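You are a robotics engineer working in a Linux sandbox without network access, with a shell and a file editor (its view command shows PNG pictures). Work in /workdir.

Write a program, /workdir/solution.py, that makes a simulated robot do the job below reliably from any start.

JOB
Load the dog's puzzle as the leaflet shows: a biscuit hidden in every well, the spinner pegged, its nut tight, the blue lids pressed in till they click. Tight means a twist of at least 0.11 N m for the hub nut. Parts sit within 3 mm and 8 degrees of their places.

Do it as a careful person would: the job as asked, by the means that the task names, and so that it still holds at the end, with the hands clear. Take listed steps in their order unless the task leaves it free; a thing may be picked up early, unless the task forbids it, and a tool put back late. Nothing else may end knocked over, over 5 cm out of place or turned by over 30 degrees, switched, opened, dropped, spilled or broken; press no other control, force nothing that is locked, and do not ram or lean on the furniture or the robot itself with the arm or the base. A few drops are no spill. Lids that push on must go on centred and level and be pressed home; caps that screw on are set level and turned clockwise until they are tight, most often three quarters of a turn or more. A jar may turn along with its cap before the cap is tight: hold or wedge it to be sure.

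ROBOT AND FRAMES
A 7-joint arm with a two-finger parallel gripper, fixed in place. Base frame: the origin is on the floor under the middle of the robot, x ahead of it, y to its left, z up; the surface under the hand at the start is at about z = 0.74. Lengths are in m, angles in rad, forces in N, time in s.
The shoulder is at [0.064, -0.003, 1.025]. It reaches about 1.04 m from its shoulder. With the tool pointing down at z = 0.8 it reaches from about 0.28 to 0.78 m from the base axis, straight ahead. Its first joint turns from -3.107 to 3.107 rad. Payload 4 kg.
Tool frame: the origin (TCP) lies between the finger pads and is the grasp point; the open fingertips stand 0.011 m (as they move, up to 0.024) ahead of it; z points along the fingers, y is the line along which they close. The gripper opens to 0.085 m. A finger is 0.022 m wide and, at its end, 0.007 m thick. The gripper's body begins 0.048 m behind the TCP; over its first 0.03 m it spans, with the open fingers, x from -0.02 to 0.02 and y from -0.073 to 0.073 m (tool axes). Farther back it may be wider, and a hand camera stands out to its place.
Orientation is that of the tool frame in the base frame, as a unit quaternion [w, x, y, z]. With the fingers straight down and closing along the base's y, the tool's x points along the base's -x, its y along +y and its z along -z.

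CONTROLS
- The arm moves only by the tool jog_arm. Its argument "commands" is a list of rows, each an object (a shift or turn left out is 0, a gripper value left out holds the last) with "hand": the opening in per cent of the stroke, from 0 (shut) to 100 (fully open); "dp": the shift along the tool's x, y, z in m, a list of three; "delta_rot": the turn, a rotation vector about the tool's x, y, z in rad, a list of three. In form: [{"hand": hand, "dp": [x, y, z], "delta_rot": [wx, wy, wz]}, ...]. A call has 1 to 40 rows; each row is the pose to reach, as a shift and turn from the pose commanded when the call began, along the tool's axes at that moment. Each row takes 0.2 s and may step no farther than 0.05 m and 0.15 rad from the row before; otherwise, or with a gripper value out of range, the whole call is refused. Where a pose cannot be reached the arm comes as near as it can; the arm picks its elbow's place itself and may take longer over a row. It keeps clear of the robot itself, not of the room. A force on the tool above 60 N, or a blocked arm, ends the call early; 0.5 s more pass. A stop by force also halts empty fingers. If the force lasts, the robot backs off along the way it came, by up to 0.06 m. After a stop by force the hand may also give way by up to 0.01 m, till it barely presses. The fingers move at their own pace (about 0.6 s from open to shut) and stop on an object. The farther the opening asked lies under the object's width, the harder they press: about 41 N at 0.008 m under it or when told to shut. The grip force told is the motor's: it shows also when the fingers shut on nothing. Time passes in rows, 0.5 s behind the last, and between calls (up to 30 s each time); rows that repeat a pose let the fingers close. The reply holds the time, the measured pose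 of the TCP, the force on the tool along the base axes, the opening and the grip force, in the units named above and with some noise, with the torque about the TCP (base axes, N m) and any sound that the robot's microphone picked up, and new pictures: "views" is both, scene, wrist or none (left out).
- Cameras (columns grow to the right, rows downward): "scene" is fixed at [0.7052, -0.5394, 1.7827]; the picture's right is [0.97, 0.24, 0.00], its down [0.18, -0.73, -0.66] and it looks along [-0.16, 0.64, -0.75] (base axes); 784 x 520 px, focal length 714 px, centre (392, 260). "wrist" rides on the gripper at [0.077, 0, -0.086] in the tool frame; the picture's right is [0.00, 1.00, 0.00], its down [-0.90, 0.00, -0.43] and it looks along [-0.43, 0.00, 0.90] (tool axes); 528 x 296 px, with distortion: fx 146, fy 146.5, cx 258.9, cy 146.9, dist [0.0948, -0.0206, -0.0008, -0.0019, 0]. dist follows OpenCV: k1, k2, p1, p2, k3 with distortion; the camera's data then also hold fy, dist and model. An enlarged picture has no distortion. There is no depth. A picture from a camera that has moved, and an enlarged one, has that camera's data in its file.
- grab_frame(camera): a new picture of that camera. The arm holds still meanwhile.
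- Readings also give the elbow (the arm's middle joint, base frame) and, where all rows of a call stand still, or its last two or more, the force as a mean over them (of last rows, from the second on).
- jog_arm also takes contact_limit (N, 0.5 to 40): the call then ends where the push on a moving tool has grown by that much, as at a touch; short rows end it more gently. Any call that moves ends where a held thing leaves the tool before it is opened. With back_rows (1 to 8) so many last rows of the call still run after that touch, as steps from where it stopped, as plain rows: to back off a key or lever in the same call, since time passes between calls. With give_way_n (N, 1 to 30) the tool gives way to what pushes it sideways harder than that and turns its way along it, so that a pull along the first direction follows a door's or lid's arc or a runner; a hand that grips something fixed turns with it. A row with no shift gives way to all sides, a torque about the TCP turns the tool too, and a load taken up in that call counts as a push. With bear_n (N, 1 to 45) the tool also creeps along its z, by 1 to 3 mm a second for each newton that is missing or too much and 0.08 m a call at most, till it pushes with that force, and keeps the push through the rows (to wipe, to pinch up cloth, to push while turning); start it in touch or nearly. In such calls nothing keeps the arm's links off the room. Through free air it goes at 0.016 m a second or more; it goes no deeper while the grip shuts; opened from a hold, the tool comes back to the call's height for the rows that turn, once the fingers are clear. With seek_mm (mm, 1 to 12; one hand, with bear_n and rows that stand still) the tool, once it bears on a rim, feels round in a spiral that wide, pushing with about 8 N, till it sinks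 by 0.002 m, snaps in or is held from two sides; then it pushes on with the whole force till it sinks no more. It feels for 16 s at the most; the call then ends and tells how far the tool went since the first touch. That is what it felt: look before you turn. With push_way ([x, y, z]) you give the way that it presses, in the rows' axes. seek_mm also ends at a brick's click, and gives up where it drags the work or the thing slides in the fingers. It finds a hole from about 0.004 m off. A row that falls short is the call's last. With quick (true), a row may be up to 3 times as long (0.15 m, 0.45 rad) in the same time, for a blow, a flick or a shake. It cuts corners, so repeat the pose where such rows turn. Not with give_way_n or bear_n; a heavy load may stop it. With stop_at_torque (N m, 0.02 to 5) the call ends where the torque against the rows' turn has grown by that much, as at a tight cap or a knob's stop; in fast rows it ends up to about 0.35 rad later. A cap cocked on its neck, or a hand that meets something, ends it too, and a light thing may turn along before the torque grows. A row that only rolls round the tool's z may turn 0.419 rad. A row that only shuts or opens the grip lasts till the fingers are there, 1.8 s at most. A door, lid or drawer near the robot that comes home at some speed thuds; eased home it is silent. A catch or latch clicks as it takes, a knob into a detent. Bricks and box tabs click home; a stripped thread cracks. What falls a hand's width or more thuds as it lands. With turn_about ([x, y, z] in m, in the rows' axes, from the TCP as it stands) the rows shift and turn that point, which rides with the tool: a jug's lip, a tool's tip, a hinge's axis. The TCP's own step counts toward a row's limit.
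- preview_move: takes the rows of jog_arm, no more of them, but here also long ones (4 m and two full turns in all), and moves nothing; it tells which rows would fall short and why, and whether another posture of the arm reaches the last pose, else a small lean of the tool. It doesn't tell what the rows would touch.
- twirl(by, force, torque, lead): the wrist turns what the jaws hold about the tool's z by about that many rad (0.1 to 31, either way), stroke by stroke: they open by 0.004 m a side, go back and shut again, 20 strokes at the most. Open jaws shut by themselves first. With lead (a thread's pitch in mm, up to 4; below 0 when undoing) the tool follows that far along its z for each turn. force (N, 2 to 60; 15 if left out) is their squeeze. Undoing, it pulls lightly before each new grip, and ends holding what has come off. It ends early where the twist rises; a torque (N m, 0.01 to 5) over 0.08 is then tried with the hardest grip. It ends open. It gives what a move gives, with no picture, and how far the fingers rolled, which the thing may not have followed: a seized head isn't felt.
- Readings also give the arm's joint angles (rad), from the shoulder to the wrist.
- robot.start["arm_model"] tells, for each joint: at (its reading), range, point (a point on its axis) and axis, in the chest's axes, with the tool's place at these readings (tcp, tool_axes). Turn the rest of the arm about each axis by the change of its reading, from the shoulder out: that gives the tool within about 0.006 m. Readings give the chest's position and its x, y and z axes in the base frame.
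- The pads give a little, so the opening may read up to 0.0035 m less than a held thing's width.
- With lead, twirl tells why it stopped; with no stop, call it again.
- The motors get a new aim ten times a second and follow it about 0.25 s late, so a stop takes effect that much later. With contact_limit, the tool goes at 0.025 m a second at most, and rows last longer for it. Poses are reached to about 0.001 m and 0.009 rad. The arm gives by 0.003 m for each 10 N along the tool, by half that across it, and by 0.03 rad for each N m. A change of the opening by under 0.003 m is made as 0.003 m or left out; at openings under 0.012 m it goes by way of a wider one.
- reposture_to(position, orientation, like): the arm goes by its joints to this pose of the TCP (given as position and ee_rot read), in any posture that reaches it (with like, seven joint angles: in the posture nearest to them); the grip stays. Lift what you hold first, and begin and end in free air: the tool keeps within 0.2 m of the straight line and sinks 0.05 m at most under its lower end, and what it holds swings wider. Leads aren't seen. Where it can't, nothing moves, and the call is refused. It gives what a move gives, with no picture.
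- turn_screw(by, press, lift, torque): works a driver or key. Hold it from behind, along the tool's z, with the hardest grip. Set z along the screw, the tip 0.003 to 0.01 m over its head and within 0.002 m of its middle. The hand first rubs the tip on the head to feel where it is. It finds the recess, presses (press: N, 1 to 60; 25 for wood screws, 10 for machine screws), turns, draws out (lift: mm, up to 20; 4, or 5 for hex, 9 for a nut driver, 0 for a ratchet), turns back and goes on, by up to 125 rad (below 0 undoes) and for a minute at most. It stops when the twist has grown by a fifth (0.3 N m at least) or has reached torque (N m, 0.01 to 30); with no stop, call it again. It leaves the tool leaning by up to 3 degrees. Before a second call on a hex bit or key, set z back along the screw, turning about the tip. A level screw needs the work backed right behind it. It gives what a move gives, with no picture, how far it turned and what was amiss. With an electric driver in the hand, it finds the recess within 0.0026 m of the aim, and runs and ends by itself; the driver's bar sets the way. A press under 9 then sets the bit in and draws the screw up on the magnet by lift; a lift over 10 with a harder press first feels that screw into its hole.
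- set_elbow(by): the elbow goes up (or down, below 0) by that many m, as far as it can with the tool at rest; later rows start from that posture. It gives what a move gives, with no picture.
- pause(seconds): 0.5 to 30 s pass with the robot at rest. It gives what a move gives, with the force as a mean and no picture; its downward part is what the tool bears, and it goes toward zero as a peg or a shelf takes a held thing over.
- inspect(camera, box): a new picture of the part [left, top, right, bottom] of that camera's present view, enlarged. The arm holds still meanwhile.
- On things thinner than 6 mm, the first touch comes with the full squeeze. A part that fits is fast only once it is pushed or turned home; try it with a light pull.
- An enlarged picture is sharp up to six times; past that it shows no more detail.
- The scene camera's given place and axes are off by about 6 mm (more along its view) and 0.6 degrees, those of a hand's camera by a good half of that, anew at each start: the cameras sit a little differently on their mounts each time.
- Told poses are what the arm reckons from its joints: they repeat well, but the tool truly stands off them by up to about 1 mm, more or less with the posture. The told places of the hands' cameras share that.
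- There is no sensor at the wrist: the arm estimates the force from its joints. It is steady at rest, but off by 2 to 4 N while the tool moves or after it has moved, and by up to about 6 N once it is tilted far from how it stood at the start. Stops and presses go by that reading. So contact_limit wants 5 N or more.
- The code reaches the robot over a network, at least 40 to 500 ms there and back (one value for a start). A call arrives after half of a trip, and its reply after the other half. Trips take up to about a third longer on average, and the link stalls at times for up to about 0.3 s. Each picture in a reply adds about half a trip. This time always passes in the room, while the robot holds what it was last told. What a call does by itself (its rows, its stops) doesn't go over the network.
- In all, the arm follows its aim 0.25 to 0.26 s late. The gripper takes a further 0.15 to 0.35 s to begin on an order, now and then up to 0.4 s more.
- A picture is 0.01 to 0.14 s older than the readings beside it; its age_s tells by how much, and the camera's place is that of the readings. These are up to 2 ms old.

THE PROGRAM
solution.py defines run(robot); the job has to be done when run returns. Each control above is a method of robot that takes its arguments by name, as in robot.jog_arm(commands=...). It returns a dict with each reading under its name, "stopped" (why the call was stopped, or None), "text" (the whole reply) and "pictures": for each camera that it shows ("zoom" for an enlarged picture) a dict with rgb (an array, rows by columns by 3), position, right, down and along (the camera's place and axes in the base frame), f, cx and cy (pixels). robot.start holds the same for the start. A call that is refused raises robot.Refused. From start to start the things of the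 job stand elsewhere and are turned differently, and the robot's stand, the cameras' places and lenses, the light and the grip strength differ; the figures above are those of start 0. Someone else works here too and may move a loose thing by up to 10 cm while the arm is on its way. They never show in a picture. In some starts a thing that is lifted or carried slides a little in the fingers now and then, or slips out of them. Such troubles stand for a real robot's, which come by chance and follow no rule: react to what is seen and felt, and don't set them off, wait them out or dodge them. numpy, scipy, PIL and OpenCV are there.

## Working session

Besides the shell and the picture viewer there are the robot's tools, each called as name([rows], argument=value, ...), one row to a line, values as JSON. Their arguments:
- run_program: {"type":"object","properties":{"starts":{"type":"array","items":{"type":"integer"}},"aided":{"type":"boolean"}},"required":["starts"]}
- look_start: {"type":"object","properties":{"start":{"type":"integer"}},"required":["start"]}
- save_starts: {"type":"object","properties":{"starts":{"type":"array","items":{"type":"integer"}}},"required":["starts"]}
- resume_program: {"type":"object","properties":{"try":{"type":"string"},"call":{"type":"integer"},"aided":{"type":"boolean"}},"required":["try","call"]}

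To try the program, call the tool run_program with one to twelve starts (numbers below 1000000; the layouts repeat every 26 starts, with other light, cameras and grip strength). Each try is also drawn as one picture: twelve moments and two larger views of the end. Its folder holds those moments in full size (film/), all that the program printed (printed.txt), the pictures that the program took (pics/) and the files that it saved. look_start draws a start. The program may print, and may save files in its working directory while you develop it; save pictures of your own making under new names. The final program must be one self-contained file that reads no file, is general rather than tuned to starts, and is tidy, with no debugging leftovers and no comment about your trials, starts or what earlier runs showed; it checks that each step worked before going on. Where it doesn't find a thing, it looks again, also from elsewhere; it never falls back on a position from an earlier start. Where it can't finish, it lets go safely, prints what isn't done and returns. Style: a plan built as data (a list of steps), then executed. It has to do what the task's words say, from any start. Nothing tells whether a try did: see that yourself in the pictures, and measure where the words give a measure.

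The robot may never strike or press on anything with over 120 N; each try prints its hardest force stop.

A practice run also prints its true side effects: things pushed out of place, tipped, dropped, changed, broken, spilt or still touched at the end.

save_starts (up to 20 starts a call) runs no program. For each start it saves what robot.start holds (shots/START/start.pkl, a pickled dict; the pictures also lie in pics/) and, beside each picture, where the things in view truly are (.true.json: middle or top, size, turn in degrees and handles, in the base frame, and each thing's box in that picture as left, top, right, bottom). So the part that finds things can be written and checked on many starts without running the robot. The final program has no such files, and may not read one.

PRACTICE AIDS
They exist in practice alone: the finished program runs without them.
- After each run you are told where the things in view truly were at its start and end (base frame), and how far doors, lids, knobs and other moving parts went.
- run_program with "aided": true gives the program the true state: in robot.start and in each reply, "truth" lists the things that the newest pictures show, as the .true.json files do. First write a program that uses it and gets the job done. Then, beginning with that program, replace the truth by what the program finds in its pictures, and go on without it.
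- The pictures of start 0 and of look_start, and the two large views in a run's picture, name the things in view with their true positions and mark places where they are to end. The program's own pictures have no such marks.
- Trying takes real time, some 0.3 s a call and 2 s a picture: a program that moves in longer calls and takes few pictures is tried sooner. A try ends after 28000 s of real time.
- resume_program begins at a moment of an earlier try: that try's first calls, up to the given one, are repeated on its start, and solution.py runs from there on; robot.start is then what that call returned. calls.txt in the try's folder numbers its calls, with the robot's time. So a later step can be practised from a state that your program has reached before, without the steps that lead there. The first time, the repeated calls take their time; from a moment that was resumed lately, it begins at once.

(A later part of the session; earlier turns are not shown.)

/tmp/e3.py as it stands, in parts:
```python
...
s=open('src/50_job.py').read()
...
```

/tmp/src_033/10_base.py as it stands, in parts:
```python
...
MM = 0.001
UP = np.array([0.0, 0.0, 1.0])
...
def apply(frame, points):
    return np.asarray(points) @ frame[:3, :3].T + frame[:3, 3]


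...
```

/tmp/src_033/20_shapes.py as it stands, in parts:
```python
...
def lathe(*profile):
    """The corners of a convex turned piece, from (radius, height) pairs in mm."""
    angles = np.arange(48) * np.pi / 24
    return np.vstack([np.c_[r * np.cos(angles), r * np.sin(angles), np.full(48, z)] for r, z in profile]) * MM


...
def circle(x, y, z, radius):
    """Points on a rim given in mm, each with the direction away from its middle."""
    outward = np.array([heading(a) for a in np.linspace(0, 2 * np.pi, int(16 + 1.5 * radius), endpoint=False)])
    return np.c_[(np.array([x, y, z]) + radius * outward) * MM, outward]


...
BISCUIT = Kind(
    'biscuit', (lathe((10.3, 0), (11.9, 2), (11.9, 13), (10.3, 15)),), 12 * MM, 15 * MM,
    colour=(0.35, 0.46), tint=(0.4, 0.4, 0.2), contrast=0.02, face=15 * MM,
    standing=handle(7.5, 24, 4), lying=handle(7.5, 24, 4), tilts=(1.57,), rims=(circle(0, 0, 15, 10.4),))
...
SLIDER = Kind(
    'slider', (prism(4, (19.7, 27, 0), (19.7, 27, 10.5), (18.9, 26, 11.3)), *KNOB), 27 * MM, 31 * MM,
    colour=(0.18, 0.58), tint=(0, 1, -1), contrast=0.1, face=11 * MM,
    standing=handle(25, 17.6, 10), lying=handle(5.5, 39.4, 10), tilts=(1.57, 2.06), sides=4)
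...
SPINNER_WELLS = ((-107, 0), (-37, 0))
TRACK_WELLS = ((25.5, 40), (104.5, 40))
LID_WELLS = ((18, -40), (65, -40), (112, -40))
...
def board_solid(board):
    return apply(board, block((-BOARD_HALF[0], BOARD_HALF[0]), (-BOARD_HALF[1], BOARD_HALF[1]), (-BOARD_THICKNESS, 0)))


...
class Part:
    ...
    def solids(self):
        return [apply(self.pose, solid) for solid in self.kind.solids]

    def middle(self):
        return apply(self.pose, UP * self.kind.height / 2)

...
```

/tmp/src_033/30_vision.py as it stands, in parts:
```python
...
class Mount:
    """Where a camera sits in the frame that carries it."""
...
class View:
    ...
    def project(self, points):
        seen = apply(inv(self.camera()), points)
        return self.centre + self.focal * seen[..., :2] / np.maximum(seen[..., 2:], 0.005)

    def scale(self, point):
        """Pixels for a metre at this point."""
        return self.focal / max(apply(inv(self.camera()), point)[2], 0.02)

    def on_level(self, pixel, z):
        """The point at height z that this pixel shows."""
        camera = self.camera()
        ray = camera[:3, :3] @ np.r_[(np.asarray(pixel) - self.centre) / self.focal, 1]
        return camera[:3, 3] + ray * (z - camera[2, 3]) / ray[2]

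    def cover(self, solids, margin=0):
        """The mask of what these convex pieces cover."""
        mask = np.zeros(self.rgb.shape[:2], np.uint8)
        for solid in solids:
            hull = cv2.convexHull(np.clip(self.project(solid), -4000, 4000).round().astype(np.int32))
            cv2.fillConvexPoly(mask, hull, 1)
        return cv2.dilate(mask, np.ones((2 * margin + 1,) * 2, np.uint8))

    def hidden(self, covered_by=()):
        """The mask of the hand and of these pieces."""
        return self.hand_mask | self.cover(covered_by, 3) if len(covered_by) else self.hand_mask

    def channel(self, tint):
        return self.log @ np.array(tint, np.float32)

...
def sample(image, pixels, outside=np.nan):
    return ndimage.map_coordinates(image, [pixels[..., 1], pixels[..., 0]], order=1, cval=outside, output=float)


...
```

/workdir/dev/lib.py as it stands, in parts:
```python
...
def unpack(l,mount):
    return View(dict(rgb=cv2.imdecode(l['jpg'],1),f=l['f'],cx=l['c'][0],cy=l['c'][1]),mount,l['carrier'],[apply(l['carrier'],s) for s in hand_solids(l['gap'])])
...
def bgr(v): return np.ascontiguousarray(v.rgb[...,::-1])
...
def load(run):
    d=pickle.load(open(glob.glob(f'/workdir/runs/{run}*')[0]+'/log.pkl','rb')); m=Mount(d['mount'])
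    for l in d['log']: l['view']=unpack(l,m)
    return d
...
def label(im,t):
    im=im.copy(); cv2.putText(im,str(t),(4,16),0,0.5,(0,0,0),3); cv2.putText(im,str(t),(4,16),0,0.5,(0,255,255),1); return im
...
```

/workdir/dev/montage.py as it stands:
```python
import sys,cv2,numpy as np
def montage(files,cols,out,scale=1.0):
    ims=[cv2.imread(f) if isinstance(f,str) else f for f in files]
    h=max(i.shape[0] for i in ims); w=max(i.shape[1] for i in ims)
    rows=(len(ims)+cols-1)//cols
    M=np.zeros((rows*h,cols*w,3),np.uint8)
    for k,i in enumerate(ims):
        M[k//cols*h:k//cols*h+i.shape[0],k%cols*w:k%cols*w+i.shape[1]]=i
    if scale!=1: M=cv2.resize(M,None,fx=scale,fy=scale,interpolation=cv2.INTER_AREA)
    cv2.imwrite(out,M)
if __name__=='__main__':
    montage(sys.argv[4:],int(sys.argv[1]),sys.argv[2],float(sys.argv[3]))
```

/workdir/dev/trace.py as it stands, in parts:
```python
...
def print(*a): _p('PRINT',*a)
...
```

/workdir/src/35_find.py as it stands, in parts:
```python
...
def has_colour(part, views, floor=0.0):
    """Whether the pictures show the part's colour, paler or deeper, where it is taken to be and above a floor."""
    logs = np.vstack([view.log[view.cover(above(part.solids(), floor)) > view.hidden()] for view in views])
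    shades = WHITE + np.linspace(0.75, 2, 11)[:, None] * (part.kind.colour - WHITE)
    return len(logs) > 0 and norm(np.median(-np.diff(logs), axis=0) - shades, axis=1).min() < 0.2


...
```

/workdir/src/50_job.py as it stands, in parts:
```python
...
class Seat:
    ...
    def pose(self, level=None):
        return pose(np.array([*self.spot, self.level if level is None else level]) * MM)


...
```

```bash
cd /workdir; tail -30 runs/034_start77/trace.txt | cut -c1-220; for r in runs/034_*; do echo == $r; grep -E 'PRINT' $r/trace.txt | cut -c1-110 | uniq -c | head -12; done
```

```text
    step.action(job, *step.arguments)
    ~~~~~~~~~~~^^^^^^^^^^^^^^^^^^^^^^
  File "solution.py", line 2081, in act
    _snap(job,_s); return _f(job,*a)
                          ~~^^^^^^^^
  File "solution.py", line 1984, in g
    try: r=f(self,*a,**k)
           ~^^^^^^^^^^^^^
  File "solution.py", line 1782, in place
    self.bring(seat)
    ~~~~~~~~~~^^^^^^
  File "solution.py", line 1719, in bring
    if self.set_in(seat):
       ~~~~~~~~~~~^^^^^^
  File "solution.py", line 2123, in _hv2
    return _hv(self,seat)
  File "solution.py", line 1984, in g
    try: r=f(self,*a,**k)
           ~^^^^^^^^^^^^^
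  File "solution.py", line 1687, in set_in
    tool = self.hover_over(seat)
  File "solution.py", line 1643, in hover_over
    cost, tool = best_seating(room, self.held, goal)
                 ~~~~~~~~~~~~^^^^^^^^^^^^^^^^^^^^^^^
  File "solution.py", line 1103, in best_seating
    kind = held.kind
           ^^^^^^^^^
AttributeError: 'NoneType' object has no attribute 'kind'

real 206
== runs/034_start43
      1   PRINT HOOK drops the biscuit over the board
      1 PRINT put a biscuit into spinner well 2: the biscuit has slipped out of the fingers
     15 PRINT put a biscuit into spinner well 2: a biscuit stood on edge in the well
      1 PRINT Not done: put a biscuit into spinner well 2; put the spinner on its stud; line the spinner up; peg the s
== runs/034_start52
      1   PRINT HOOK drops the biscuit over the board
      1 PRINT put a biscuit into spinner well 2: the biscuit has slipped out of the fingers
      1   PRINT HOOK drops the peg over the table
      1 PRINT peg the spinner: the peg has slipped out of the fingers
     12 PRINT peg the spinner: the peg was dragged away from where it could not be gripped
      1   PRINT HOOK drops the nut over the table
      1 PRINT screw the nut on tight: the nut has slipped out of the fingers
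      1   PRINT HOOK drops the slider over the board
      1 PRINT cover track well 1 with a slider: the slider has slipped out of the fingers
      1   PRINT HOOK drops the biscuit over the board
      1 PRINT put a biscuit into lid well 1: the biscuit has slipped out of the fingers
      1   PRINT HOOK drops the blue lid over the table
== runs/034_start53
      1   PRINT HOOK drops the biscuit over the board
      1 PRINT put a biscuit into spinner well 2: the biscuit has slipped out of the fingers
      1   PRINT HOOK drops the peg over the board
      1 PRINT peg the spinner: the peg has slipped out of the fingers
      1   PRINT HOOK drops the nut over the board
      1 PRINT screw the nut on tight: the nut has slipped out of the fingers
     16 PRINT put a biscuit into track well 1: a biscuit stood on edge in the well
      1 PRINT Not done: put a biscuit into track well 1; put a biscuit into track well 2; cover track well 1 with a sl
== runs/034_start55
      1   PRINT HOOK drops the biscuit over the board
      1 PRINT put a biscuit into spinner well 2: the biscuit has slipped out of the fingers
      3 PRINT put a biscuit into spinner well 2: a biscuit stood on edge in the well
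      2 PRINT put a biscuit into spinner well 2: the place is out of reach
      1 PRINT put a biscuit into spinner well 2: a biscuit stood on edge in the well
      1 PRINT put a biscuit into spinner well 2: the place is out of reach
      4 PRINT put a biscuit into spinner well 2: a biscuit stood on edge in the well
      1 PRINT put a biscuit into spinner well 2: the place is out of reach
      1 PRINT put a biscuit into spinner well 2: a biscuit stood on edge in the well
      2 PRINT put a biscuit into spinner well 2: the place is out of reach
      1 PRINT Not done: put a biscuit into spinner well 2; put the spinner on its stud; line the spinner up; peg the s
== runs/034_start57
      1   PRINT HOOK drops the biscuit over the table
      1 PRINT put a biscuit into spinner well 2: the biscuit has slipped out of the fingers
     15 PRINT put a biscuit into spinner well 2: a biscuit stood on edge in the well
      1 PRINT Not done: put a biscuit into spinner well 2; put the spinner on its stud; line the spinner up; peg the s
== runs/034_start62
      1   PRINT HOOK drops the biscuit over the board
      1 PRINT put a biscuit into spinner well 2: the biscuit has slipped out of the fingers
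      4 PRINT put a biscuit into spinner well 2: a biscuit stood on edge in the well
      1   PRINT HOOK drops the spinner over the table
      1 PRINT put the spinner on its stud: the spinner has slipped out of the fingers
      1   PRINT HOOK drops the peg over the table
      1 PRINT peg the spinner: the peg has slipped out of the fingers
     15 PRINT peg the spinner: no peg is to be seen
      1 PRINT Not done: peg the spinner; screw the nut on tight; put a biscuit into track well 1; put a biscuit into t
== runs/034_start64
      1   PRINT HOOK drops the biscuit over the board
      1 PRINT put a biscuit into spinner well 2: the biscuit has slipped out of the fingers
      1   PRINT HOOK drops the peg over the board
      1 PRINT peg the spinner: the peg has slipped out of the fingers
      1   PRINT HOOK drops the nut over the board
      1 PRINT screw the nut on tight: the nut has slipped out of the fingers
      1 PRINT screw the nut on tight: the nut was dragged away from where it could not be gripped
      1 PRINT screw the nut on tight: no nut is to be seen
      3 PRINT screw the nut on tight: the nut is not where it was seen
      1 PRINT screw the nut on tight: no nut is to be seen
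     16 PRINT put a biscuit into track well 1: a biscuit stood on edge in the well
      1 PRINT Not done: put a biscuit into track well 1; put a biscuit into track well 2; cover track well 1 with a sl
== runs/034_start68
      1   PRINT HOOK drops the biscuit over the board
      1 PRINT put a biscuit into spinner well 2: the biscuit has slipped out of the fingers
     15 PRINT put a biscuit into spinner well 2: a biscuit stood on edge in the well
      1 PRINT Not done: put a biscuit into spinner well 2; put the spinner on its stud; line the spinner up; peg the s
== runs/034_start71
      1   PRINT HOOK drops the biscuit over the board
      1 PRINT put a biscuit into spinner well 2: the biscuit has slipped out of the fingers
      2 PRINT put a biscuit into spinner well 2: a biscuit stood on edge in the well
      1   PRINT HOOK drops the spinner over the table
      1 PRINT put the spinner on its stud: the spinner has slipped out of the fingers
      1   PRINT HOOK drops the peg over the board
      1 PRINT peg the spinner: the peg has slipped out of the fingers
      1   PRINT HOOK drops the nut over the table
      1 PRINT screw the nut on tight: the nut has slipped out of the fingers
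     16 PRINT put a biscuit into track well 2: a biscuit stood on edge in the well
      1 PRINT Not done: put a biscuit into track well 2; cover track well 1 with a slider; cover track well 2 with a s
== runs/034_start73
      1   PRINT HOOK drops the biscuit over the board
      1 PRINT put a biscuit into spinner well 2: the biscuit has slipped out of the fingers
      1   PRINT HOOK drops the peg over the table
      1 PRINT peg the spinner: the peg has slipped out of the fingers
      1   PRINT HOOK drops the nut over the board
      1 PRINT screw the nut on tight: the nut has slipped out of the fingers
      1   PRINT HOOK drops the slider over the table
      1 PRINT cover track well 1 with a slider: the slider has slipped out of the fingers
      1   PRINT HOOK drops the biscuit over the board
      1 PRINT put a biscuit into lid well 1: the biscuit has slipped out of the fingers
      1 PRINT put a biscuit into lid well 2: the biscuit is not where it was seen
      2 PRINT put a biscuit into lid well 3: the biscuit is not where it was seen
== runs/034_start76
      1   PRINT HOOK drops the biscuit over the board
      1 PRINT put a biscuit into spinner well 2: the biscuit has slipped out of the fingers
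     15 PRINT put a biscuit into spinner well 2: a biscuit stood on edge in the well
      1 PRINT Not done: put a biscuit into spinner well 2; put the spinner on its stud; line the spinner up; peg the s
== runs/034_start77
```

```bash
cd /workdir; grep -n -B12 -m1 CRASH runs/034_start77/trace.txt | cut -c1-220; for r in 43 53 57 64 68 71 76 55 62; do echo == $r; grep -E 'lay_flat$' runs/034_start$r/trace.txt | head -5 | tr -s ' ' | tr '\n' ' '; echo; done; for r in 031 032; do grep -E 'lay_flat' runs/${r}_*/trace.txt | head; done
```

```text
49-  pick <biscuit [159.3 702.3 739.7] [ 0. -0. -0.] 0.73> [444.4 530.1 774.5] [  0.    0.  -47.9] t=130 call=71
50-    #30 examine
51-    #31 examine
52-    adopt <biscuit [159.5 702.4 739.9] [-0.  0. -0.] 0.67> true-est [-0.5  0.6 -0.4] tilt 0
53-    #32 pick
54-    adopt <biscuit [159.1 702.4 739.9] [-0.  0. -0.] 0.69> true-est [-0.1  0.6 -0.4] tilt 0
55-    lower True off [ 0.2 -0.3 -0.3] [ 0.  -0.2  0.1] part 
56-    #33 pick
57-  held [ 7.3  0.2 29.4] [ -4.7  17.  -29.8] gap 0.0241 lean 0.3
58-  ! 90 reposture_to {} F [0.1, -1.0, -0.9] gap 0.0189 [-355.9  -98.1   52.5] [-0.4 -2.8 54.3] [S] heard: thud | stopped: the held thing left the tool; the commanded pose is now the measured one
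59-  lose <biscuit [157.7 700.9 826. ] [-1.4 -2.3  6.4] 0.85> has slipped out of the fingers
60-  set_in biscuit@(-37, 0) t=180 call=90
61:CRASH Traceback (most recent call last):
== 43
 #35 lay_flat  #38 lay_flat  #41 lay_flat  #44 lay_flat  #47 lay_flat 
== 53
 #90 lay_flat  #93 lay_flat  #96 lay_flat  #99 lay_flat  #102 lay_flat 
== 57
 #35 lay_flat  #38 lay_flat  #41 lay_flat  #44 lay_flat  #47 lay_flat 
== 64
 #235 lay_flat  #238 lay_flat  #241 lay_flat  #244 lay_flat  #247 lay_flat 
== 68
 #35 lay_flat  #38 lay_flat  #41 lay_flat  #44 lay_flat  #47 lay_flat 
== 71
 #35 lay_flat  #38 lay_flat  #41 lay_flat  #116 lay_flat  #126 lay_flat 
== 76
 #35 lay_flat  #38 lay_flat  #41 lay_flat  #44 lay_flat  #47 lay_flat 
== 55
 #35 lay_flat  #38 lay_flat  #41 lay_flat  #44 lay_flat  #47 lay_flat 
== 62
 #35 lay_flat  #38 lay_flat  #41 lay_flat  #44 lay_flat 
  lay_flat biscuit@(-37, 0) t=181 call=6
    #2 lay_flat
  lay_flat biscuit@(-37, 0) t=209 call=20
    #5 lay_flat
  lay_flat biscuit@(-37, 0) t=236 call=33
    #8 lay_flat
  lay_flat biscuit@(18, -40) t=1468 call=6
    #2 lay_flat
  lay_flat biscuit@(18, -40) t=1494 call=18
    #5 lay_flat
  lay_flat biscuit@(18, -40) t=1519 call=29
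    #8 lay_flat
```

```bash
cd /workdir/dev; cat > t_well.py <<'EOF'
exec(open('/workdir/dev/lib.py').read())
WELLS=[(w,-16) for w in SPINNER_WELLS]+[(w,-24) for w in TRACK_WELLS+LID_WELLS]
cases=[]
for r in sorted(glob.glob('/workdir/runs/03[124]_*')):
    if not os.path.exists(r+'/log.pkl'): continue
    d=pickle.load(open(r+'/log.pkl','rb')); m=Mount(d['mount']); n=0; last=None
    for i,l in enumerate(d['log']):
        if l['tag']=='lay_flat':
            v=unpack(l,m); b=l['board']
            c=v.on_level(np.array(v.rgb.shape[1::-1])/2,b[2,3]-0.012); q=apply(inv(b),c)/MM
            w,lev=min(WELLS,key=lambda w:norm(q[:2]-w[0]))
            n=n+1 if w==last else 0; last=w
            tr=l['truth']; ts=(tr['things'] if isinstance(tr,dict) else tr) or []
            home=b@pose(np.array([*w,lev])*MM)
            near=[t for t in ts if t['name']=='dog biscuit' and 'centre' in t and norm(np.array(t['centre'][:2])-home[:2,3])<0.02]
            if n<(4 if near else 2):
                cases.append(dict(run=os.path.basename(r),i=i,l={k:x for k,x in l.items() if k!='truth'},mount=d['mount'],w=w,lev=lev,near=near))
                print(len(cases)-1,os.path.basename(r),i,w,[(((apply(inv(b),t['centre']))/MM).round(1),t.get('tilt')) for t in near])
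pickle.dump(cases,open('/workdir/tmp/wells.pkl','wb'))
EOF
python t_well.py
```

```text
0 031_start4 2 (-37, 0) [(array([-36.9,  -1.4,  -5.3]), 90)]
1 031_start4 5 (-37, 0) [(array([-37.6,  -1.4,  -5.3]), 44)]
2 031_start4 8 (-37, 0) [(array([-37. ,  -1.5,  -5.3]), 44)]
3 032_start8 2 (18, -40) [(array([ 15.3, -40.6, -14. ]), 90)]
4 032_start8 5 (18, -40) [(array([ 19.2, -38.4, -13. ]), 127)]
5 032_start8 8 (18, -40) [(array([ 18.5, -39.2, -13. ]), 129)]
6 034_start43 35 (-37, 0) []
7 034_start43 38 (-37, 0) []
8 034_start52 372 (25.5, 40) []
9 034_start52 382 (104.5, 40) []
10 034_start52 399 (18, -40) []
11 034_start52 412 (18, -40) []
12 034_start52 428 (65, -40) []
13 034_start52 438 (112, -40) []
14 034_start53 90 (25.5, 40) []
15 034_start53 93 (25.5, 40) []
16 034_start55 35 (-37, 0) []
17 034_start55 38 (-37, 0) []
18 034_start57 35 (-37, 0) []
19 034_start57 38 (-37, 0) []
20 034_start62 35 (-37, 0) [(array([-39.4,   3.3,  -4.1]), 96)]
21 034_start62 38 (-37, 0) [(array([-35.7,  -2.7,  -4.1]), 78)]
22 034_start62 41 (-37, 0) [(array([-37.4,   2.6,  -4.1]), 47)]
23 034_start62 44 (-37, 0) [(array([-37.9,   2. ,  -5.1]), 40)]
24 034_start64 235 (25.5, 40) []
25 034_start64 238 (25.5, 40) []
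26 034_start68 35 (-37, 0) []
27 034_start68 38 (-37, 0) []
28 034_start71 35 (-37, 0) []
29 034_start71 38 (-37, 0) []
30 034_start71 116 (25.5, 40) []
31 034_start71 126 (104.5, 40) []
32 034_start71 129 (104.5, 40) []
33 034_start73 35 (-37, 0) [(array([-48.1,  15.9,   8.5]), 0)]
34 034_start73 99 (25.5, 40) []
35 034_start73 109 (104.5, 40) []
36 034_start73 153 (18, -40) []
37 034_start73 160 (18, -40) []
38 034_start73 176 (65, -40) []
39 034_start73 180 (65, -40) []
40 034_start73 192 (112, -40) []
41 034_start73 196 (112, -40) []
42 034_start76 35 (-37, 0) []
43 034_start76 38 (-37, 0) []
```

```bash
cd /workdir/dev; cat > t_well2.py <<'EOF'
exec(open('/workdir/dev/lib.py').read())
cases=pickle.load(open('/workdir/tmp/wells.pkl','rb')); ims=[]
for n,c in enumerate(cases):
    v=unpack(c['l'],Mount(c['mount'])); b=c['l']['board']; home=Part(BISCUIT,b@pose(np.array([*c['w'],c['lev']])*MM))
    p=v.project(home.middle()); h=int(v.scale(home.middle())*0.028)
    im=cv2.resize(cv2.getRectSubPix(bgr(v),(2*h,2*h),(float(p[0]),float(p[1]))),(170,170),interpolation=cv2.INTER_CUBIC)
    ims.append(label(im,f"{n} {'B' if c['near'] else ''} {int(has_colour(home,[v]))}"))
montage(ims,9,'/workdir/tmp/m.png',1)
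EOF
python t_well2.py
```

```text
(no output)
```

View /workdir/tmp/m.png

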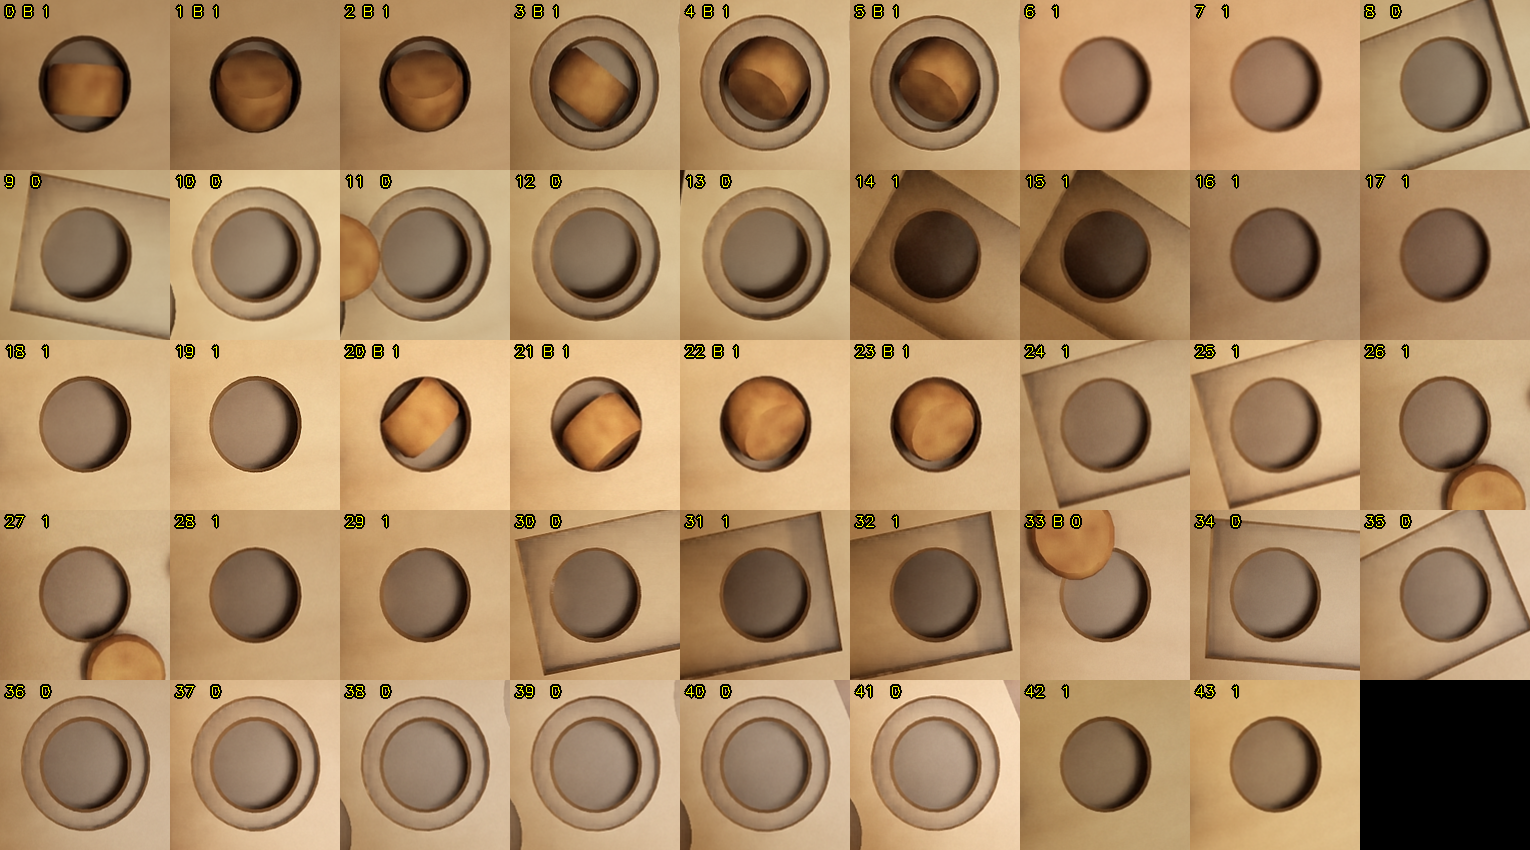

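```bash
cd /workdir/dev; cat > t_well3.py <<'EOF'
exec(open('/workdir/dev/lib.py').read())
WELLS=[(w,-16) for w in SPINNER_WELLS]+[(w,-24) for w in TRACK_WELLS+LID_WELLS]
def measure(v,b,w,lev):
    ring=lambda r,z: apply(b,circle(*w,z,r)[:,:3])
    top=lev+15
    out=[]
    for tint in ((1,0,-1),(0,1,-1),(1,0.8,-1)):
        im=np.where(v.hidden(),np.nan,v.channel(tint))
        out.append(np.nanmedian(sample(im,v.project(np.vstack([ring(r,top) for r in (2,4,6)]))))-np.nanmedian(sample(im,v.project(ring(23 if w not in TRACK_WELLS else 26,0)))))
    return np.array(out)
cases=pickle.load(open('/workdir/tmp/wells.pkl','rb'))
for n,c in enumerate(cases):
    v=unpack(c['l'],Mount(c['mount'])); print(n,'B' if c['near'] else ' ',measure(v,c['l']['board'],c['w'],c['lev']).round(2))
res=[]
for r in sorted(glob.glob('/workdir/runs/03[34]_*')):
    if not os.path.exists(r+'/log.pkl'): continue
    d=pickle.load(open(r+'/log.pkl','rb')); m=Mount(d['mount'])
    for i,l in enumerate(d['log']):
        if l['tag']=='see_seated':
            v=unpack(l,m); b=l['board']; tr=l['truth']; ts=(tr['things'] if isinstance(tr,dict) else tr) or []
            for w,lev in WELLS:
                home=b@pose(np.array([*w,lev])*MM)
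                if norm(v.project(apply(home,UP*0.0075))-np.array(v.rgb.shape[1::-1])/2)>25: continue
                near=[t for t in ts if t['name']=='dog biscuit' and 'centre' in t and norm(np.array(t['centre'][:2])-home[:2,3])<0.005 and not t.get('tilt')]
                if near and not [s for s in l['seated'] if s[0] in('slider','blue lid') and norm(s[1][:2,3]/MM-w)<5]: res.append((os.path.basename(r),i,w,measure(v,b,w,lev)))
a=np.array([x[3] for x in res]); print(len(a),np.percentile(a,[0,2,10,50,100],axis=0))
for x in sorted(res,key=lambda x:x[3][0])[:10]: print(x)
EOF
python t_well3.py
```

```text
0 B [0.34 0.19 0.15]
1 B [0.35 0.19 0.05]
2 B [0.36 0.19 0.05]
3 B [0.39 0.23 0.19]
4 B [ 0.45  0.22 -0.09]
5 B [ 0.45  0.22 -0.06]
6   [-0.05 -0.07 -0.26]
7   [-0.06 -0.07 -0.25]
8   [-0.09 -0.08 -0.3 ]
9   [-0.08 -0.08 -0.31]
10   [-0.05 -0.07 -0.32]
11   [-0.06 -0.07 -0.31]
12   [-0.11 -0.1  -0.34]
13   [-0.07 -0.08 -0.34]
14   [-0.1  -0.14 -0.72]
15   [-0.15 -0.15 -0.68]
16   [-0.06 -0.07 -0.29]
17   [-0.06 -0.08 -0.3 ]
18   [-0.06 -0.08 -0.29]
19   [-0.05 -0.07 -0.28]
20 B [0.38 0.24 0.21]
21 B [0.41 0.24 0.2 ]
22 B [0.39 0.23 0.15]
23 B [0.38 0.22 0.17]
24   [-0.   -0.04 -0.24]
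25   [-0.   -0.04 -0.24]
26   [-0.09 -0.09 -0.24]
27   [-0.09 -0.09 -0.25]
28   [-0.1  -0.1  -0.37]
29   [-0.11 -0.1  -0.37]
30   [-0.1  -0.1  -0.39]
31   [-0.14 -0.12 -0.47]
32   [-0.14 -0.12 -0.47]
33 B [-0.07 -0.06 -0.26]
34   [-0.09 -0.08 -0.27]
35   [-0.05 -0.06 -0.26]
36   [-0.06 -0.06 -0.27]
37   [-0.06 -0.06 -0.26]
38   [-0.07 -0.06 -0.24]
39   [-0.07 -0.06 -0.24]
40   [-0.06 -0.06 -0.25]
41   [-0.06 -0.06 -0.25]
42   [-0.07 -0.08 -0.28]
43   [-0.07 -0.08 -0.28]
114 [[ 0.1127  0.0542 -0.262 ]
 [ 0.1702  0.0743 -0.2399]
 [ 0.2229  0.0917 -0.1554]
 [ 0.322   0.1464  0.0135]
 [ 0.4522  0.2364  0.181 ]]
('033_start15', 62, (25.5, 40), array([0.1127, 0.0542, 0.11  ]))
('034_start73', 116, (104.5, 40), array([0.1601, 0.0752, 0.0602]))
('033_start17', 73, (104.5, 40), array([0.1646, 0.0702, 0.109 ]))
('033_start22', 68, (104.5, 40), array([0.1861, 0.0844, 0.081 ]))
('033_start21', 72, (104.5, 40), array([0.187 , 0.0847, 0.1003]))
('034_start77', 29, (-107, 0), array([ 0.1904,  0.0791, -0.0264]))
('034_start73', 231, (112, -40), array([ 0.2071,  0.074 , -0.0211]))
('033_start10', 104, (65, -40), array([0.2084, 0.0881, 0.0113]))
('033_start21', 39, (-37, 0), array([0.209 , 0.0971, 0.0205]))
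('033_start10', 80, (104.5, 40), array([0.2142, 0.0989, 0.0622]))
```

```bash
cd /workdir; n=$(grep -n 'HOOK drops the slider' runs/034_start52/trace.txt | cut -d: -f1); sed -n "$((n-12)),$((n+75))p" runs/034_start52/trace.txt | cut -c1-200; grep -n 'slider' runs/034_start52/trace.txt | tail -20 | cut -c1-200
```

```text
    #389 see_seated
  see_seated -> <biscuit [104.5  39.8 -23.9] [ 0.3  0.1 -0. ] 0.97> true-est [-0.8 -0.3 -0.9] tilt 0
place slider@(25.5, 40) t=2010 call=1069
  choose -> <slider [648.9 147.7 739.2] [ 0.   0.  77.6] 0.68>
  pick <slider [648.9 147.7 739.2] [ 0.   0.  77.6] 0.68> [498.5 377.6 767.3] [  0.    0.  139.3] t=2010 call=1069
    #390 examine
    adopt <slider [648.5 147.5 739.3] [ 0.  -0.  77.4] 0.95> true-est [0.5 0.5 0.2] tilt 0
    #391 pick
    adopt <slider [648.6 147.8 739.5] [-0.  -0.  77.6] 0.88> true-est [ 0.4  0.2 -0. ] tilt 0
    lower True off [-0.4  0.2  0.1] [-0.1 -0.2 -0. ] part 
    #392 pick
  held [ 0.4 -0.  39.4] [ -0.1   0.4 -77.6] gap 0.0172 lean 0.0
  PRINT HOOK drops the slider over the board
  lose <slider [502.6 371.6 824.8] [  0.1  -0.  139.1] 0.77> has slipped out of the fingers
PRINT cover track well 1 with a slider: the slider has slipped out of the fingers
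recover t=2036 call=1083
place slider@(25.5, 40) t=2037 call=1084
      #393 shares [0.954]
    fit_board [ 0.2  0.2 -0. ] [ 0.  0. -0.]
    #394 see_seated
  see_seated -> <slider [25.4 40.  -4.5] [ 0.  0. -0.] 0.73> true-est [-24.3  22.5  -3.3] tilt 118
place slider@(104.5, 40) t=2041 call=1088
      #395 shares [0.982]
    fit_board [ 0.   0.1 -0. ] [ 0. -0. -0.]
    #396 see_seated
  see_seated -> <slider [104.5  40.   -4.3] [ 0.  0. 90.] 0.74> true-est [ 35.7 -29.2  -3.5] tilt 118
place biscuit@(18, -40) t=2045 call=1092
      #397 shares [0.962]
    fit_board [-0.1 -0.2  0. ] [ 0.  0. -0.]
    #398 see_seated
  see_seated -> None 
  lay_flat biscuit@(18, -40) t=2049 call=1096
    #399 lay_flat
    search_near <slider [502.6 371.6 824.8] [  0.1  -0.  139.1] 0.77> t=2049 call=1097
      #400 search_near
      #401 search_near
      search_board_top slider t=2064 call=1104
        #402 search_board_top
        #403 search_board_top
        #404 search_board_top
          #405 shares [0.951]
        fit_board [-0.1 -0.1 -0. ] [ 0. -0.  0.]
          <slider [484.  390.5 787.4] [-127.5   51.6   78. ] 0.82> true-est [-0.  -0.   0.7] tilt 118
  choose -> <biscuit [411.4 284.2 738.2] [0. 0. 0.] 0.50>
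  pick <biscuit [411.4 284.2 738.2] [0. 0. 0.] 0.50> [556.2 433.3 774.3] [  0.    0.  139.2] t=2076 call=1114
    #406 examine
    #407 examine
    adopt <biscuit [411.7 283.7 740.5] [0. 0. 0.] 0.78> true-est [ 0.3  0.3 -1. ] tilt 0
    #408 pick
    adopt <biscuit [411.5 283.8 739.7] [ 0.  0. -0.] 0.79> true-est [ 0.5  0.2 -0.2] tilt 0
    lower True off [-0.3  0.7  0.2] [-0.  -0.   0.2] part 
    #409 pick
  held [ 0.2  0.2 27.3] [ 0.   0.  39.8] gap 0.0235 lean 0.0
  PRINT HOOK drops the biscuit over the board
  lose <biscuit [546.4 422.7 825.2] [-0.1  0.  -0.5] 0.91> has slipped out of the fingers
PRINT put a biscuit into lid well 1: the biscuit has slipped out of the fingers
recover t=2117 call=1134
place biscuit@(18, -40) t=2119 call=1135
      #410 shares [0.879]
    fit_board [ 0.1 -0.1  0. ] [-0.  0. -0.]
    #411 see_seated
  see_seated -> None 
  lay_flat biscuit@(18, -40) t=2122 call=1139
    #412 lay_flat
    search_near <biscuit [546.4 422.7 825.2] [-0.1  0.  -0.5] 0.91> t=2122 call=1140
      #413 search_near
      #414 search_near
      search_board_top biscuit t=2136 call=1147
        #415 search_board_top
        #416 search_board_top
        #417 search_board_top
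          #418 shares [0.891]
        fit_board [-0.1  0.3 -0. ] [0. 0. 0.]
          <biscuit [543.  455.1 773.4] [ 0. -0.  0.] 0.75> true-est [0.  0.9 1.1] tilt 180
  choose -> <biscuit [543.  455.1 773.4] [ 0. -0.  0.] 0.75>
  pick <biscuit [543.  455.1 773.4] [ 0. -0.  0.] 0.75> [556.3 433.4 774.3] [  0.    0.  139.2] t=2149 call=1157
    #419 examine
    #420 examine
    adopt <biscuit [542.8 455.2 774.2] [-0.  0. -0.] 0.80> true-est [0.2 0.8 0.3] tilt 180
    #421 pick
    adopt <biscuit [543.  455.2 773.4] [-0.  0. -0.] 0.82> true-est [0.  0.8 1.1] tilt 180
    lower True off [-0.1  0.3 -0.1] [-0.1  0.2  0.1] part 
    #422 pick
  held [-0.4  0.2 27.7] [-0.  -0.1 39.9] gap 0.0239 lean 0.0
  set_in biscuit@(18, -40) t=2189 call=1173
      #423 measure_held
      slide [-0.  -0.1 -0.1] [-0.1  0.1 -0. ] 0.94
    measure_held -> True [-0.5  0.2 27.7] [-0.1 -0.1 39.9] 0.91 true-est [0.8 0.8 0.6] tilt 179
13:      <slider [648.9 147.7 739.2] [ 0.   0.  77.6] 0.68> 
14:      <slider [353.8 384.1 739.5] [ -0.    0.  152.4] 0.67> 
735:place slider@(25.5, 40) t=2010 call=1069
736:  choose -> <slider [648.9 147.7 739.2] [ 0.   0.  77.6] 0.68>
737:  pick <slider [648.9 147.7 739.2] [ 0.   0.  77.6] 0.68> [498.5 377.6 767.3] [  0.    0.  139.3] t=2010 call=1069
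739:    adopt <slider [648.5 147.5 739.3] [ 0.  -0.  77.4] 0.95> true-est [0.5 0.5 0.2] tilt 0
741:    adopt <slider [648.6 147.8 739.5] [-0.  -0.  77.6] 0.88> true-est [ 0.4  0.2 -0. ] tilt 0
745:  PRINT HOOK drops the slider over the board
746:  lose <slider [502.6 371.6 824.8] [  0.1  -0.  139.1] 0.77> has slipped out of the fingers
747:PRINT cover track well 1 with a slider: the slider has slipped out of the fingers
749:place slider@(25.5, 40) t=2037 call=1084
753:  see_seated -> <slider [25.4 40.  -4.5] [ 0.  0. -0.] 0.73> true-est [-24.3  22.5  -3.3] tilt 118
754:place slider@(104.5, 40) t=2041 call=1088
758:  see_seated -> <slider [104.5  40.   -4.3] [ 0.  0. 90.] 0.74> true-est [ 35.7 -29.2  -3.5] tilt 118
766:    search_near <slider [502.6 371.6 824.8] [  0.1  -0.  139.1] 0.77> t=2049 call=1097
769:      search_board_top slider t=2064 call=1104
775:          <slider [484.  390.5 787.4] [-127.5   51.6   78. ] 0.82> true-est [-0.  -0.   0.7] tilt 118
1008:see_seated -> <slider [25.4 40.  -4.4] [ 0.  -0.  89.9] 0.74> true-est [-24.3  22.3  -3.4] tilt 118
1012:see_seated -> <slider [104.5  40.   -4.4] [0. 0. 0.] 0.72> true-est [ 35.4 -29.4  -3.4] tilt 118
```

```bash
cd /workdir/dev; cat > t_well4.py <<'EOF'
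exec(open('/workdir/dev/lib.py').read())
WELLS=[(w,-16) for w in SPINNER_WELLS]+[(w,-24) for w in TRACK_WELLS+LID_WELLS]
def measure(v,b,part):
    out=[]
    top=apply(part.pose,lathe((0.6*part.kind.radius/MM,part.kind.face/MM)))
    inner=v.cover([top])>v.hidden(); wood=v.cover([board_solid(b)])>(v.hidden(part.solids()))
    for tint in ((1,0,-1),(0,1,-1),(0.5,0.5,-1)):
        im=v.channel(tint); out.append(np.median(im[inner])-np.median(im[wood]))
    return np.array(out)
res={}
cases=pickle.load(open('/workdir/tmp/wells.pkl','rb'))
for n,c in enumerate(cases):
    v=unpack(c['l'],Mount(c['mount'])); b=c['l']['board']
    res.setdefault('edge' if c['near'] and n!=33 else 'empty',[]).append((c['run'],c['i'],measure(v,b,Part(BISCUIT,b@pose(np.array([*c['w'],c['lev']])*MM)))))
for r in sorted(glob.glob('/workdir/runs/03[34]_*')):
    if not os.path.exists(r+'/log.pkl'): continue
    d=pickle.load(open(r+'/log.pkl','rb')); m=Mount(d['mount'])
    for i,l in enumerate(d['log']):
        if l['tag']=='see_seated':
            v=unpack(l,m); b=l['board']; tr=l['truth']; ts=(tr['things'] if isinstance(tr,dict) else tr) or []
            for w,lev in WELLS:
                home=b@pose(np.array([*w,lev])*MM)
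                if norm(v.project(apply(home,UP*0.0175))-np.array(v.rgb.shape[1::-1])/2)>45: continue
                near=lambda name:[t for t in ts if t['name']==name and 'centre' in t and norm(np.array(t['centre'][:2])-home[:2,3])<0.005 and not t.get('tilt')]
                if near('pop lid') or (near('spinner lid')): continue
                if near('dog biscuit') and not near('square slider') and not [s for s in l['seated'] if s[0] in('slider','blue lid') and norm(s[1][:2,3]/MM-w)<5]: res.setdefault('flat',[]).append((os.path.basename(r),i,measure(v,b,Part(BISCUIT,home))))
                if w in TRACK_WELLS:
                    res.setdefault('slider' if near('square slider') else 'no slider',[]).append((os.path.basename(r),i,measure(v,b,Part(SLIDER,b@pose(np.array([*w,-8])*MM)))))
for k,xs in res.items():
    a=np.array([x[2] for x in xs]); print(k,len(a)); print(np.percentile(a,[0,5,50,95,100],axis=0).T.round(2))
print(sorted(res['flat'],key=lambda x:x[2][0])[:4]); print(sorted(res['slider'],key=lambda x:x[2][1])[:4]); print(sorted(res['no slider'],key=lambda x:-x[2][1])[:4])
EOF
python t_well4.py
```

```text
edge 10
[[0.35 0.35 0.37 0.45 0.45]
 [0.18 0.19 0.22 0.24 0.25]
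 [0.27 0.27 0.3  0.34 0.35]]
empty 34
[[-0.26 -0.22 -0.07 -0.01  0.01]
 [-0.19 -0.16 -0.08 -0.05 -0.03]
 [-0.22 -0.19 -0.07 -0.04 -0.01]]
flat 175
[[-0.76 -0.71  0.25  0.46  0.55]
 [-0.27 -0.27  0.12  0.22  0.28]
 [-0.5  -0.49  0.18  0.33  0.42]]
no slider 87
[[-0.23 -0.23  0.04  0.31  0.44]
 [-0.17 -0.17 -0.02  0.11  0.19]
 [-0.2  -0.2   0.01  0.22  0.32]]
slider 50
[[-0.    0.07  0.53  0.86  0.9 ]
 [ 0.11  0.15  0.49  0.66  0.7 ]
 [ 0.07  0.1   0.51  0.76  0.8 ]]
[('034_start64', 50, array([-0.7608, -0.1327, -0.4449], dtype=float32)), ('033_start17', 42, array([-0.7605, -0.1399, -0.45  ], dtype=float32)), ('034_start64', 48, array([-0.7586, -0.1327, -0.4442], dtype=float32)), ('033_start17', 44, array([-0.7583, -0.1353, -0.4459], dtype=float32))]
[('033_start21', 136, array([0.0426, 0.1144, 0.0791], dtype=float32)), ('034_start73', 271, array([0.065 , 0.1256, 0.0969], dtype=float32)), ('033_start23', 126, array([-0.0039,  0.1466,  0.0723], dtype=float32)), ('033_start20', 124, array([0.0745, 0.1511, 0.113 ], dtype=float32))]
[('033_start23', 68, array([0.4361, 0.1938, 0.3154], dtype=float32)), ('034_start73', 106, array([0.3092, 0.1547, 0.2318], dtype=float32)), ('034_start52', 498, array([0.3374, 0.148 , 0.242 ], dtype=float32)), ('033_start19', 71, array([0.3443, 0.1203, 0.2311], dtype=float32))]
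```

```bash
cd /workdir/dev; cat > t_well5.py <<'EOF'
exec(open('/workdir/dev/lib.py').read())
import re
def measure(v,b,w,kind,lev):
    out=[]; z=lev+kind.face/MM
    for tint in ((1,0,-1),(0,1,-1),(0.5,0.5,-1)):
        im=np.where(v.hidden(),np.nan,v.channel(tint))
        med=lambda r,z: np.nanmedian(sample(im,v.project(apply(b,circle(*w,z,r)[:,:3]))))
        out.append(med(5 if kind is BISCUIT else 17.5,z)-med(29,0))
    return np.array(out)
res={}
cases=pickle.load(open('/workdir/tmp/wells.pkl','rb'))
for n,c in enumerate(cases):
    v=unpack(c['l'],Mount(c['mount'])); b=c['l']['board']
    res.setdefault('edge' if c['near'] and n!=33 else 'empty',[]).append((c['run'],c['i'],measure(v,b,c['w'],BISCUIT,c['lev'])))
    if c['w'] in TRACK_WELLS: res.setdefault('no slider',[]).append((c['run'],c['i'],measure(v,b,c['w'],SLIDER,-8)))
for r in sorted(glob.glob('/workdir/runs/03[34]_*')):
    if not os.path.exists(r+'/log.pkl'): continue
    d=pickle.load(open(r+'/log.pkl','rb')); m=Mount(d['mount']); name=os.path.basename(r)
    for i,k,x,y in re.findall(r'#(\d+) see_seated\n *see_seated -> <(biscuit|slider) \[ *(\S+) +(\S+)',open(r+'/trace.txt').read()):
        l=d['log'][int(i)]; v=unpack(l,m); b=l['board']
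        w=min(SPINNER_WELLS+TRACK_WELLS+LID_WELLS,key=lambda w:norm(np.array(w)-(float(x),float(y))))
        if k=='biscuit': res.setdefault('flat',[]).append((name,i,measure(v,b,w,BISCUIT,-16 if w in SPINNER_WELLS else -24)))
        if w in TRACK_WELLS: res.setdefault('slider' if k=='slider' and '52' not in name else 'no slider',[]).append((name,i,measure(v,b,w,SLIDER,-8)))
for k,xs in res.items():
    a=np.array([x[2] for x in xs]); print(k,len(a)); print(np.percentile(a,[0,5,50,95,100],axis=0).T.round(2))
print(sorted(res['flat'],key=lambda x:x[2][0])[:4]); print(sorted(res['slider'],key=lambda x:x[2][1])[:4]); print(sorted(res['no slider'],key=lambda x:-x[2][1])[:4])
EOF
python t_well5.py
```

```text
edge 10
[[0.35 0.35 0.38 0.41 0.41]
 [0.18 0.18 0.22 0.24 0.24]
 [0.25 0.26 0.3  0.32 0.32]]
empty 34
[[-0.14 -0.12 -0.08 -0.03  0.  ]
 [-0.14 -0.12 -0.08 -0.05 -0.05]
 [-0.13 -0.12 -0.08 -0.04 -0.02]]
no slider 44
[[-0.06 -0.05  0.04  0.18  0.27]
 [-0.08 -0.05 -0.    0.09  0.15]
 [-0.07 -0.05  0.02  0.14  0.21]]
flat 112
[[0.11 0.21 0.32 0.44 0.49]
 [0.05 0.09 0.15 0.21 0.27]
 [0.08 0.16 0.24 0.32 0.37]]
slider 50
[[0.14 0.2  0.41 0.62 0.66]
 [0.21 0.21 0.41 0.55 0.58]
 [0.18 0.21 0.41 0.59 0.61]]
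[('033_start15', '62', array([0.1113, 0.0467, 0.0772])), ('033_start16', '36', array([0.1772, 0.059 , 0.1274])), ('034_start77', '29', array([0.1801, 0.0659, 0.1224])), ('034_start53', '34', array([0.1951, 0.1063, 0.1512]))]
[('033_start15', '121', array([0.1994, 0.2079, 0.2014])), ('033_start23', '124', array([0.1377, 0.2083, 0.18  ])), ('033_start21', '134', array([0.2059, 0.2099, 0.2079])), ('033_start24', '144', array([0.1889, 0.2109, 0.2075]))]
[('033_start23', '68', array([0.2748, 0.145 , 0.2138])), ('033_start19', '71', array([0.1909, 0.089 , 0.1377])), ('034_start71', '123', array([0.1789, 0.0879, 0.1339])), ('033_start14', '69', array([0.1846, 0.0875, 0.1404]))]
```

```bash
cd /workdir; n=$(grep -n 'HOOK drops the peg' runs/034_start52/trace.txt | cut -d: -f1); sed -n "$((n)),$((n+420))p" runs/034_start52/trace.txt | grep -E 'adopt|bear_n|PRINT|held \[|rejected' | cut -c1-190 | head -60; grep slabs runs/034_start52/trace.txt
```

```text
  PRINT HOOK drops the peg over the table
PRINT peg the spinner: the peg has slipped out of the fingers
    adopt <peg [358.6 412.2 747. ] [ 15.7  82.  -17.9] 0.79> true-est [0.6 0.7 0.4] tilt 82
      ! 200 jog_arm {'bear_n': 6} F [1.7, -0.8, 0.8] gap 0.0   
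PRINT peg the spinner: the peg was dragged away from where it could not be gripped
    adopt <peg [346.9 422.1 747.4] [ 15.7  82.2 -17.9] 0.89> true-est [0.3 0.9 0. ] tilt 82
      ! 236 jog_arm {'bear_n': 6} F [1.6, -1.4, 4.8] gap 0.0   
PRINT peg the spinner: the peg was dragged away from where it could not be gripped
    adopt <peg [347.3 426.7 747.3] [ 17.2  82.1 -19. ] 0.85> true-est [ 0.1 -0.2  0.2] tilt 82
      ! 272 jog_arm {'bear_n': 6} F [2.6, -0.9, 3.6] gap 0.0   
PRINT peg the spinner: the peg was dragged away from where it could not be gripped
    adopt <peg [347.  426.6 747.2] [ 17.9  81.9 -19.8] 0.89> true-est [0.6 0.3 0.3] tilt 82
      ! 336 jog_arm {'bear_n': 6} F [1.5, -1.6, 4.8] gap 0.0   
PRINT peg the spinner: the peg was dragged away from where it could not be gripped
    adopt <peg [346.4 431.  747.3] [ 19.7  81.5 -21.6] 0.86> true-est [0.6 0.6 0.2] tilt 82
      ! 400 jog_arm {'bear_n': 6} F [1.4, -2.1, 3.7] gap 0.0   
PRINT peg the spinner: the peg was dragged away from where it could not be gripped
    adopt <peg [348.8 429.8 746.7] [ 20.8  81.  -23.2] 0.87> true-est [-0.5  0.4  0.7] tilt 82
      ! 464 jog_arm {'bear_n': 6} F [0.2, -2.6, 4.1] gap 0.0   
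PRINT peg the spinner: the peg was dragged away from where it could not be gripped
    adopt <peg [350.7 429.5 746.9] [ 21.9  81.  -24.5] 0.86> true-est [-0.1  0.2  0.5] tilt 82
      ! 528 jog_arm {'bear_n': 6} F [2.5, -2.0, 3.2] gap 0.0   
PRINT peg the spinner: the peg was dragged away from where it could not be gripped
    adopt <peg [349.7 431.6 746.7] [ 24.2  80.4 -27.3] 0.79> true-est [0.5 0.2 0.6] tilt 82
      ! 592 jog_arm {'bear_n': 6} F [0.8, -3.3, 7.1] gap 0.0   
PRINT peg the spinner: the peg was dragged away from where it could not be gripped
    adopt <peg [349.8 434.2 747. ] [ 24.4  80.6 -27.5] 0.82> true-est [0.5 0.6 0.5] tilt 82
      ! 656 jog_arm {'bear_n': 6} F [1.0, -2.6, 5.5] gap 0.0   
PRINT peg the spinner: the peg was dragged away from where it could not be gripped
    adopt <peg [347.7 436.6 747.1] [ 25.5  80.3 -28.9] 0.89> true-est [-0.1  0.7  0.3] tilt 82
      ! 720 jog_arm {'bear_n': 6} F [0.1, -1.2, 4.1] gap 0.0   
PRINT peg the spinner: the peg was dragged away from where it could not be gripped
    adopt <peg [347.6 443.1 746.9] [ 29.1  79.2 -33.3] 0.88> true-est [0.2 0.8 0.4] tilt 82
      ! 784 jog_arm {'bear_n': 6} F [0.6, -2.3, -0.3] gap 0.0   
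PRINT peg the spinner: the peg was dragged away from where it could not be gripped
    slabs [('[236.6 639.1 739.6] [  0.   0. -45.]', 0.47, 90), ('[590.8 513.5 739.6] [  -0.   -0. -133.]', 0.23, 61)] jars [[0.912 0.048 0.036 0.861]
```

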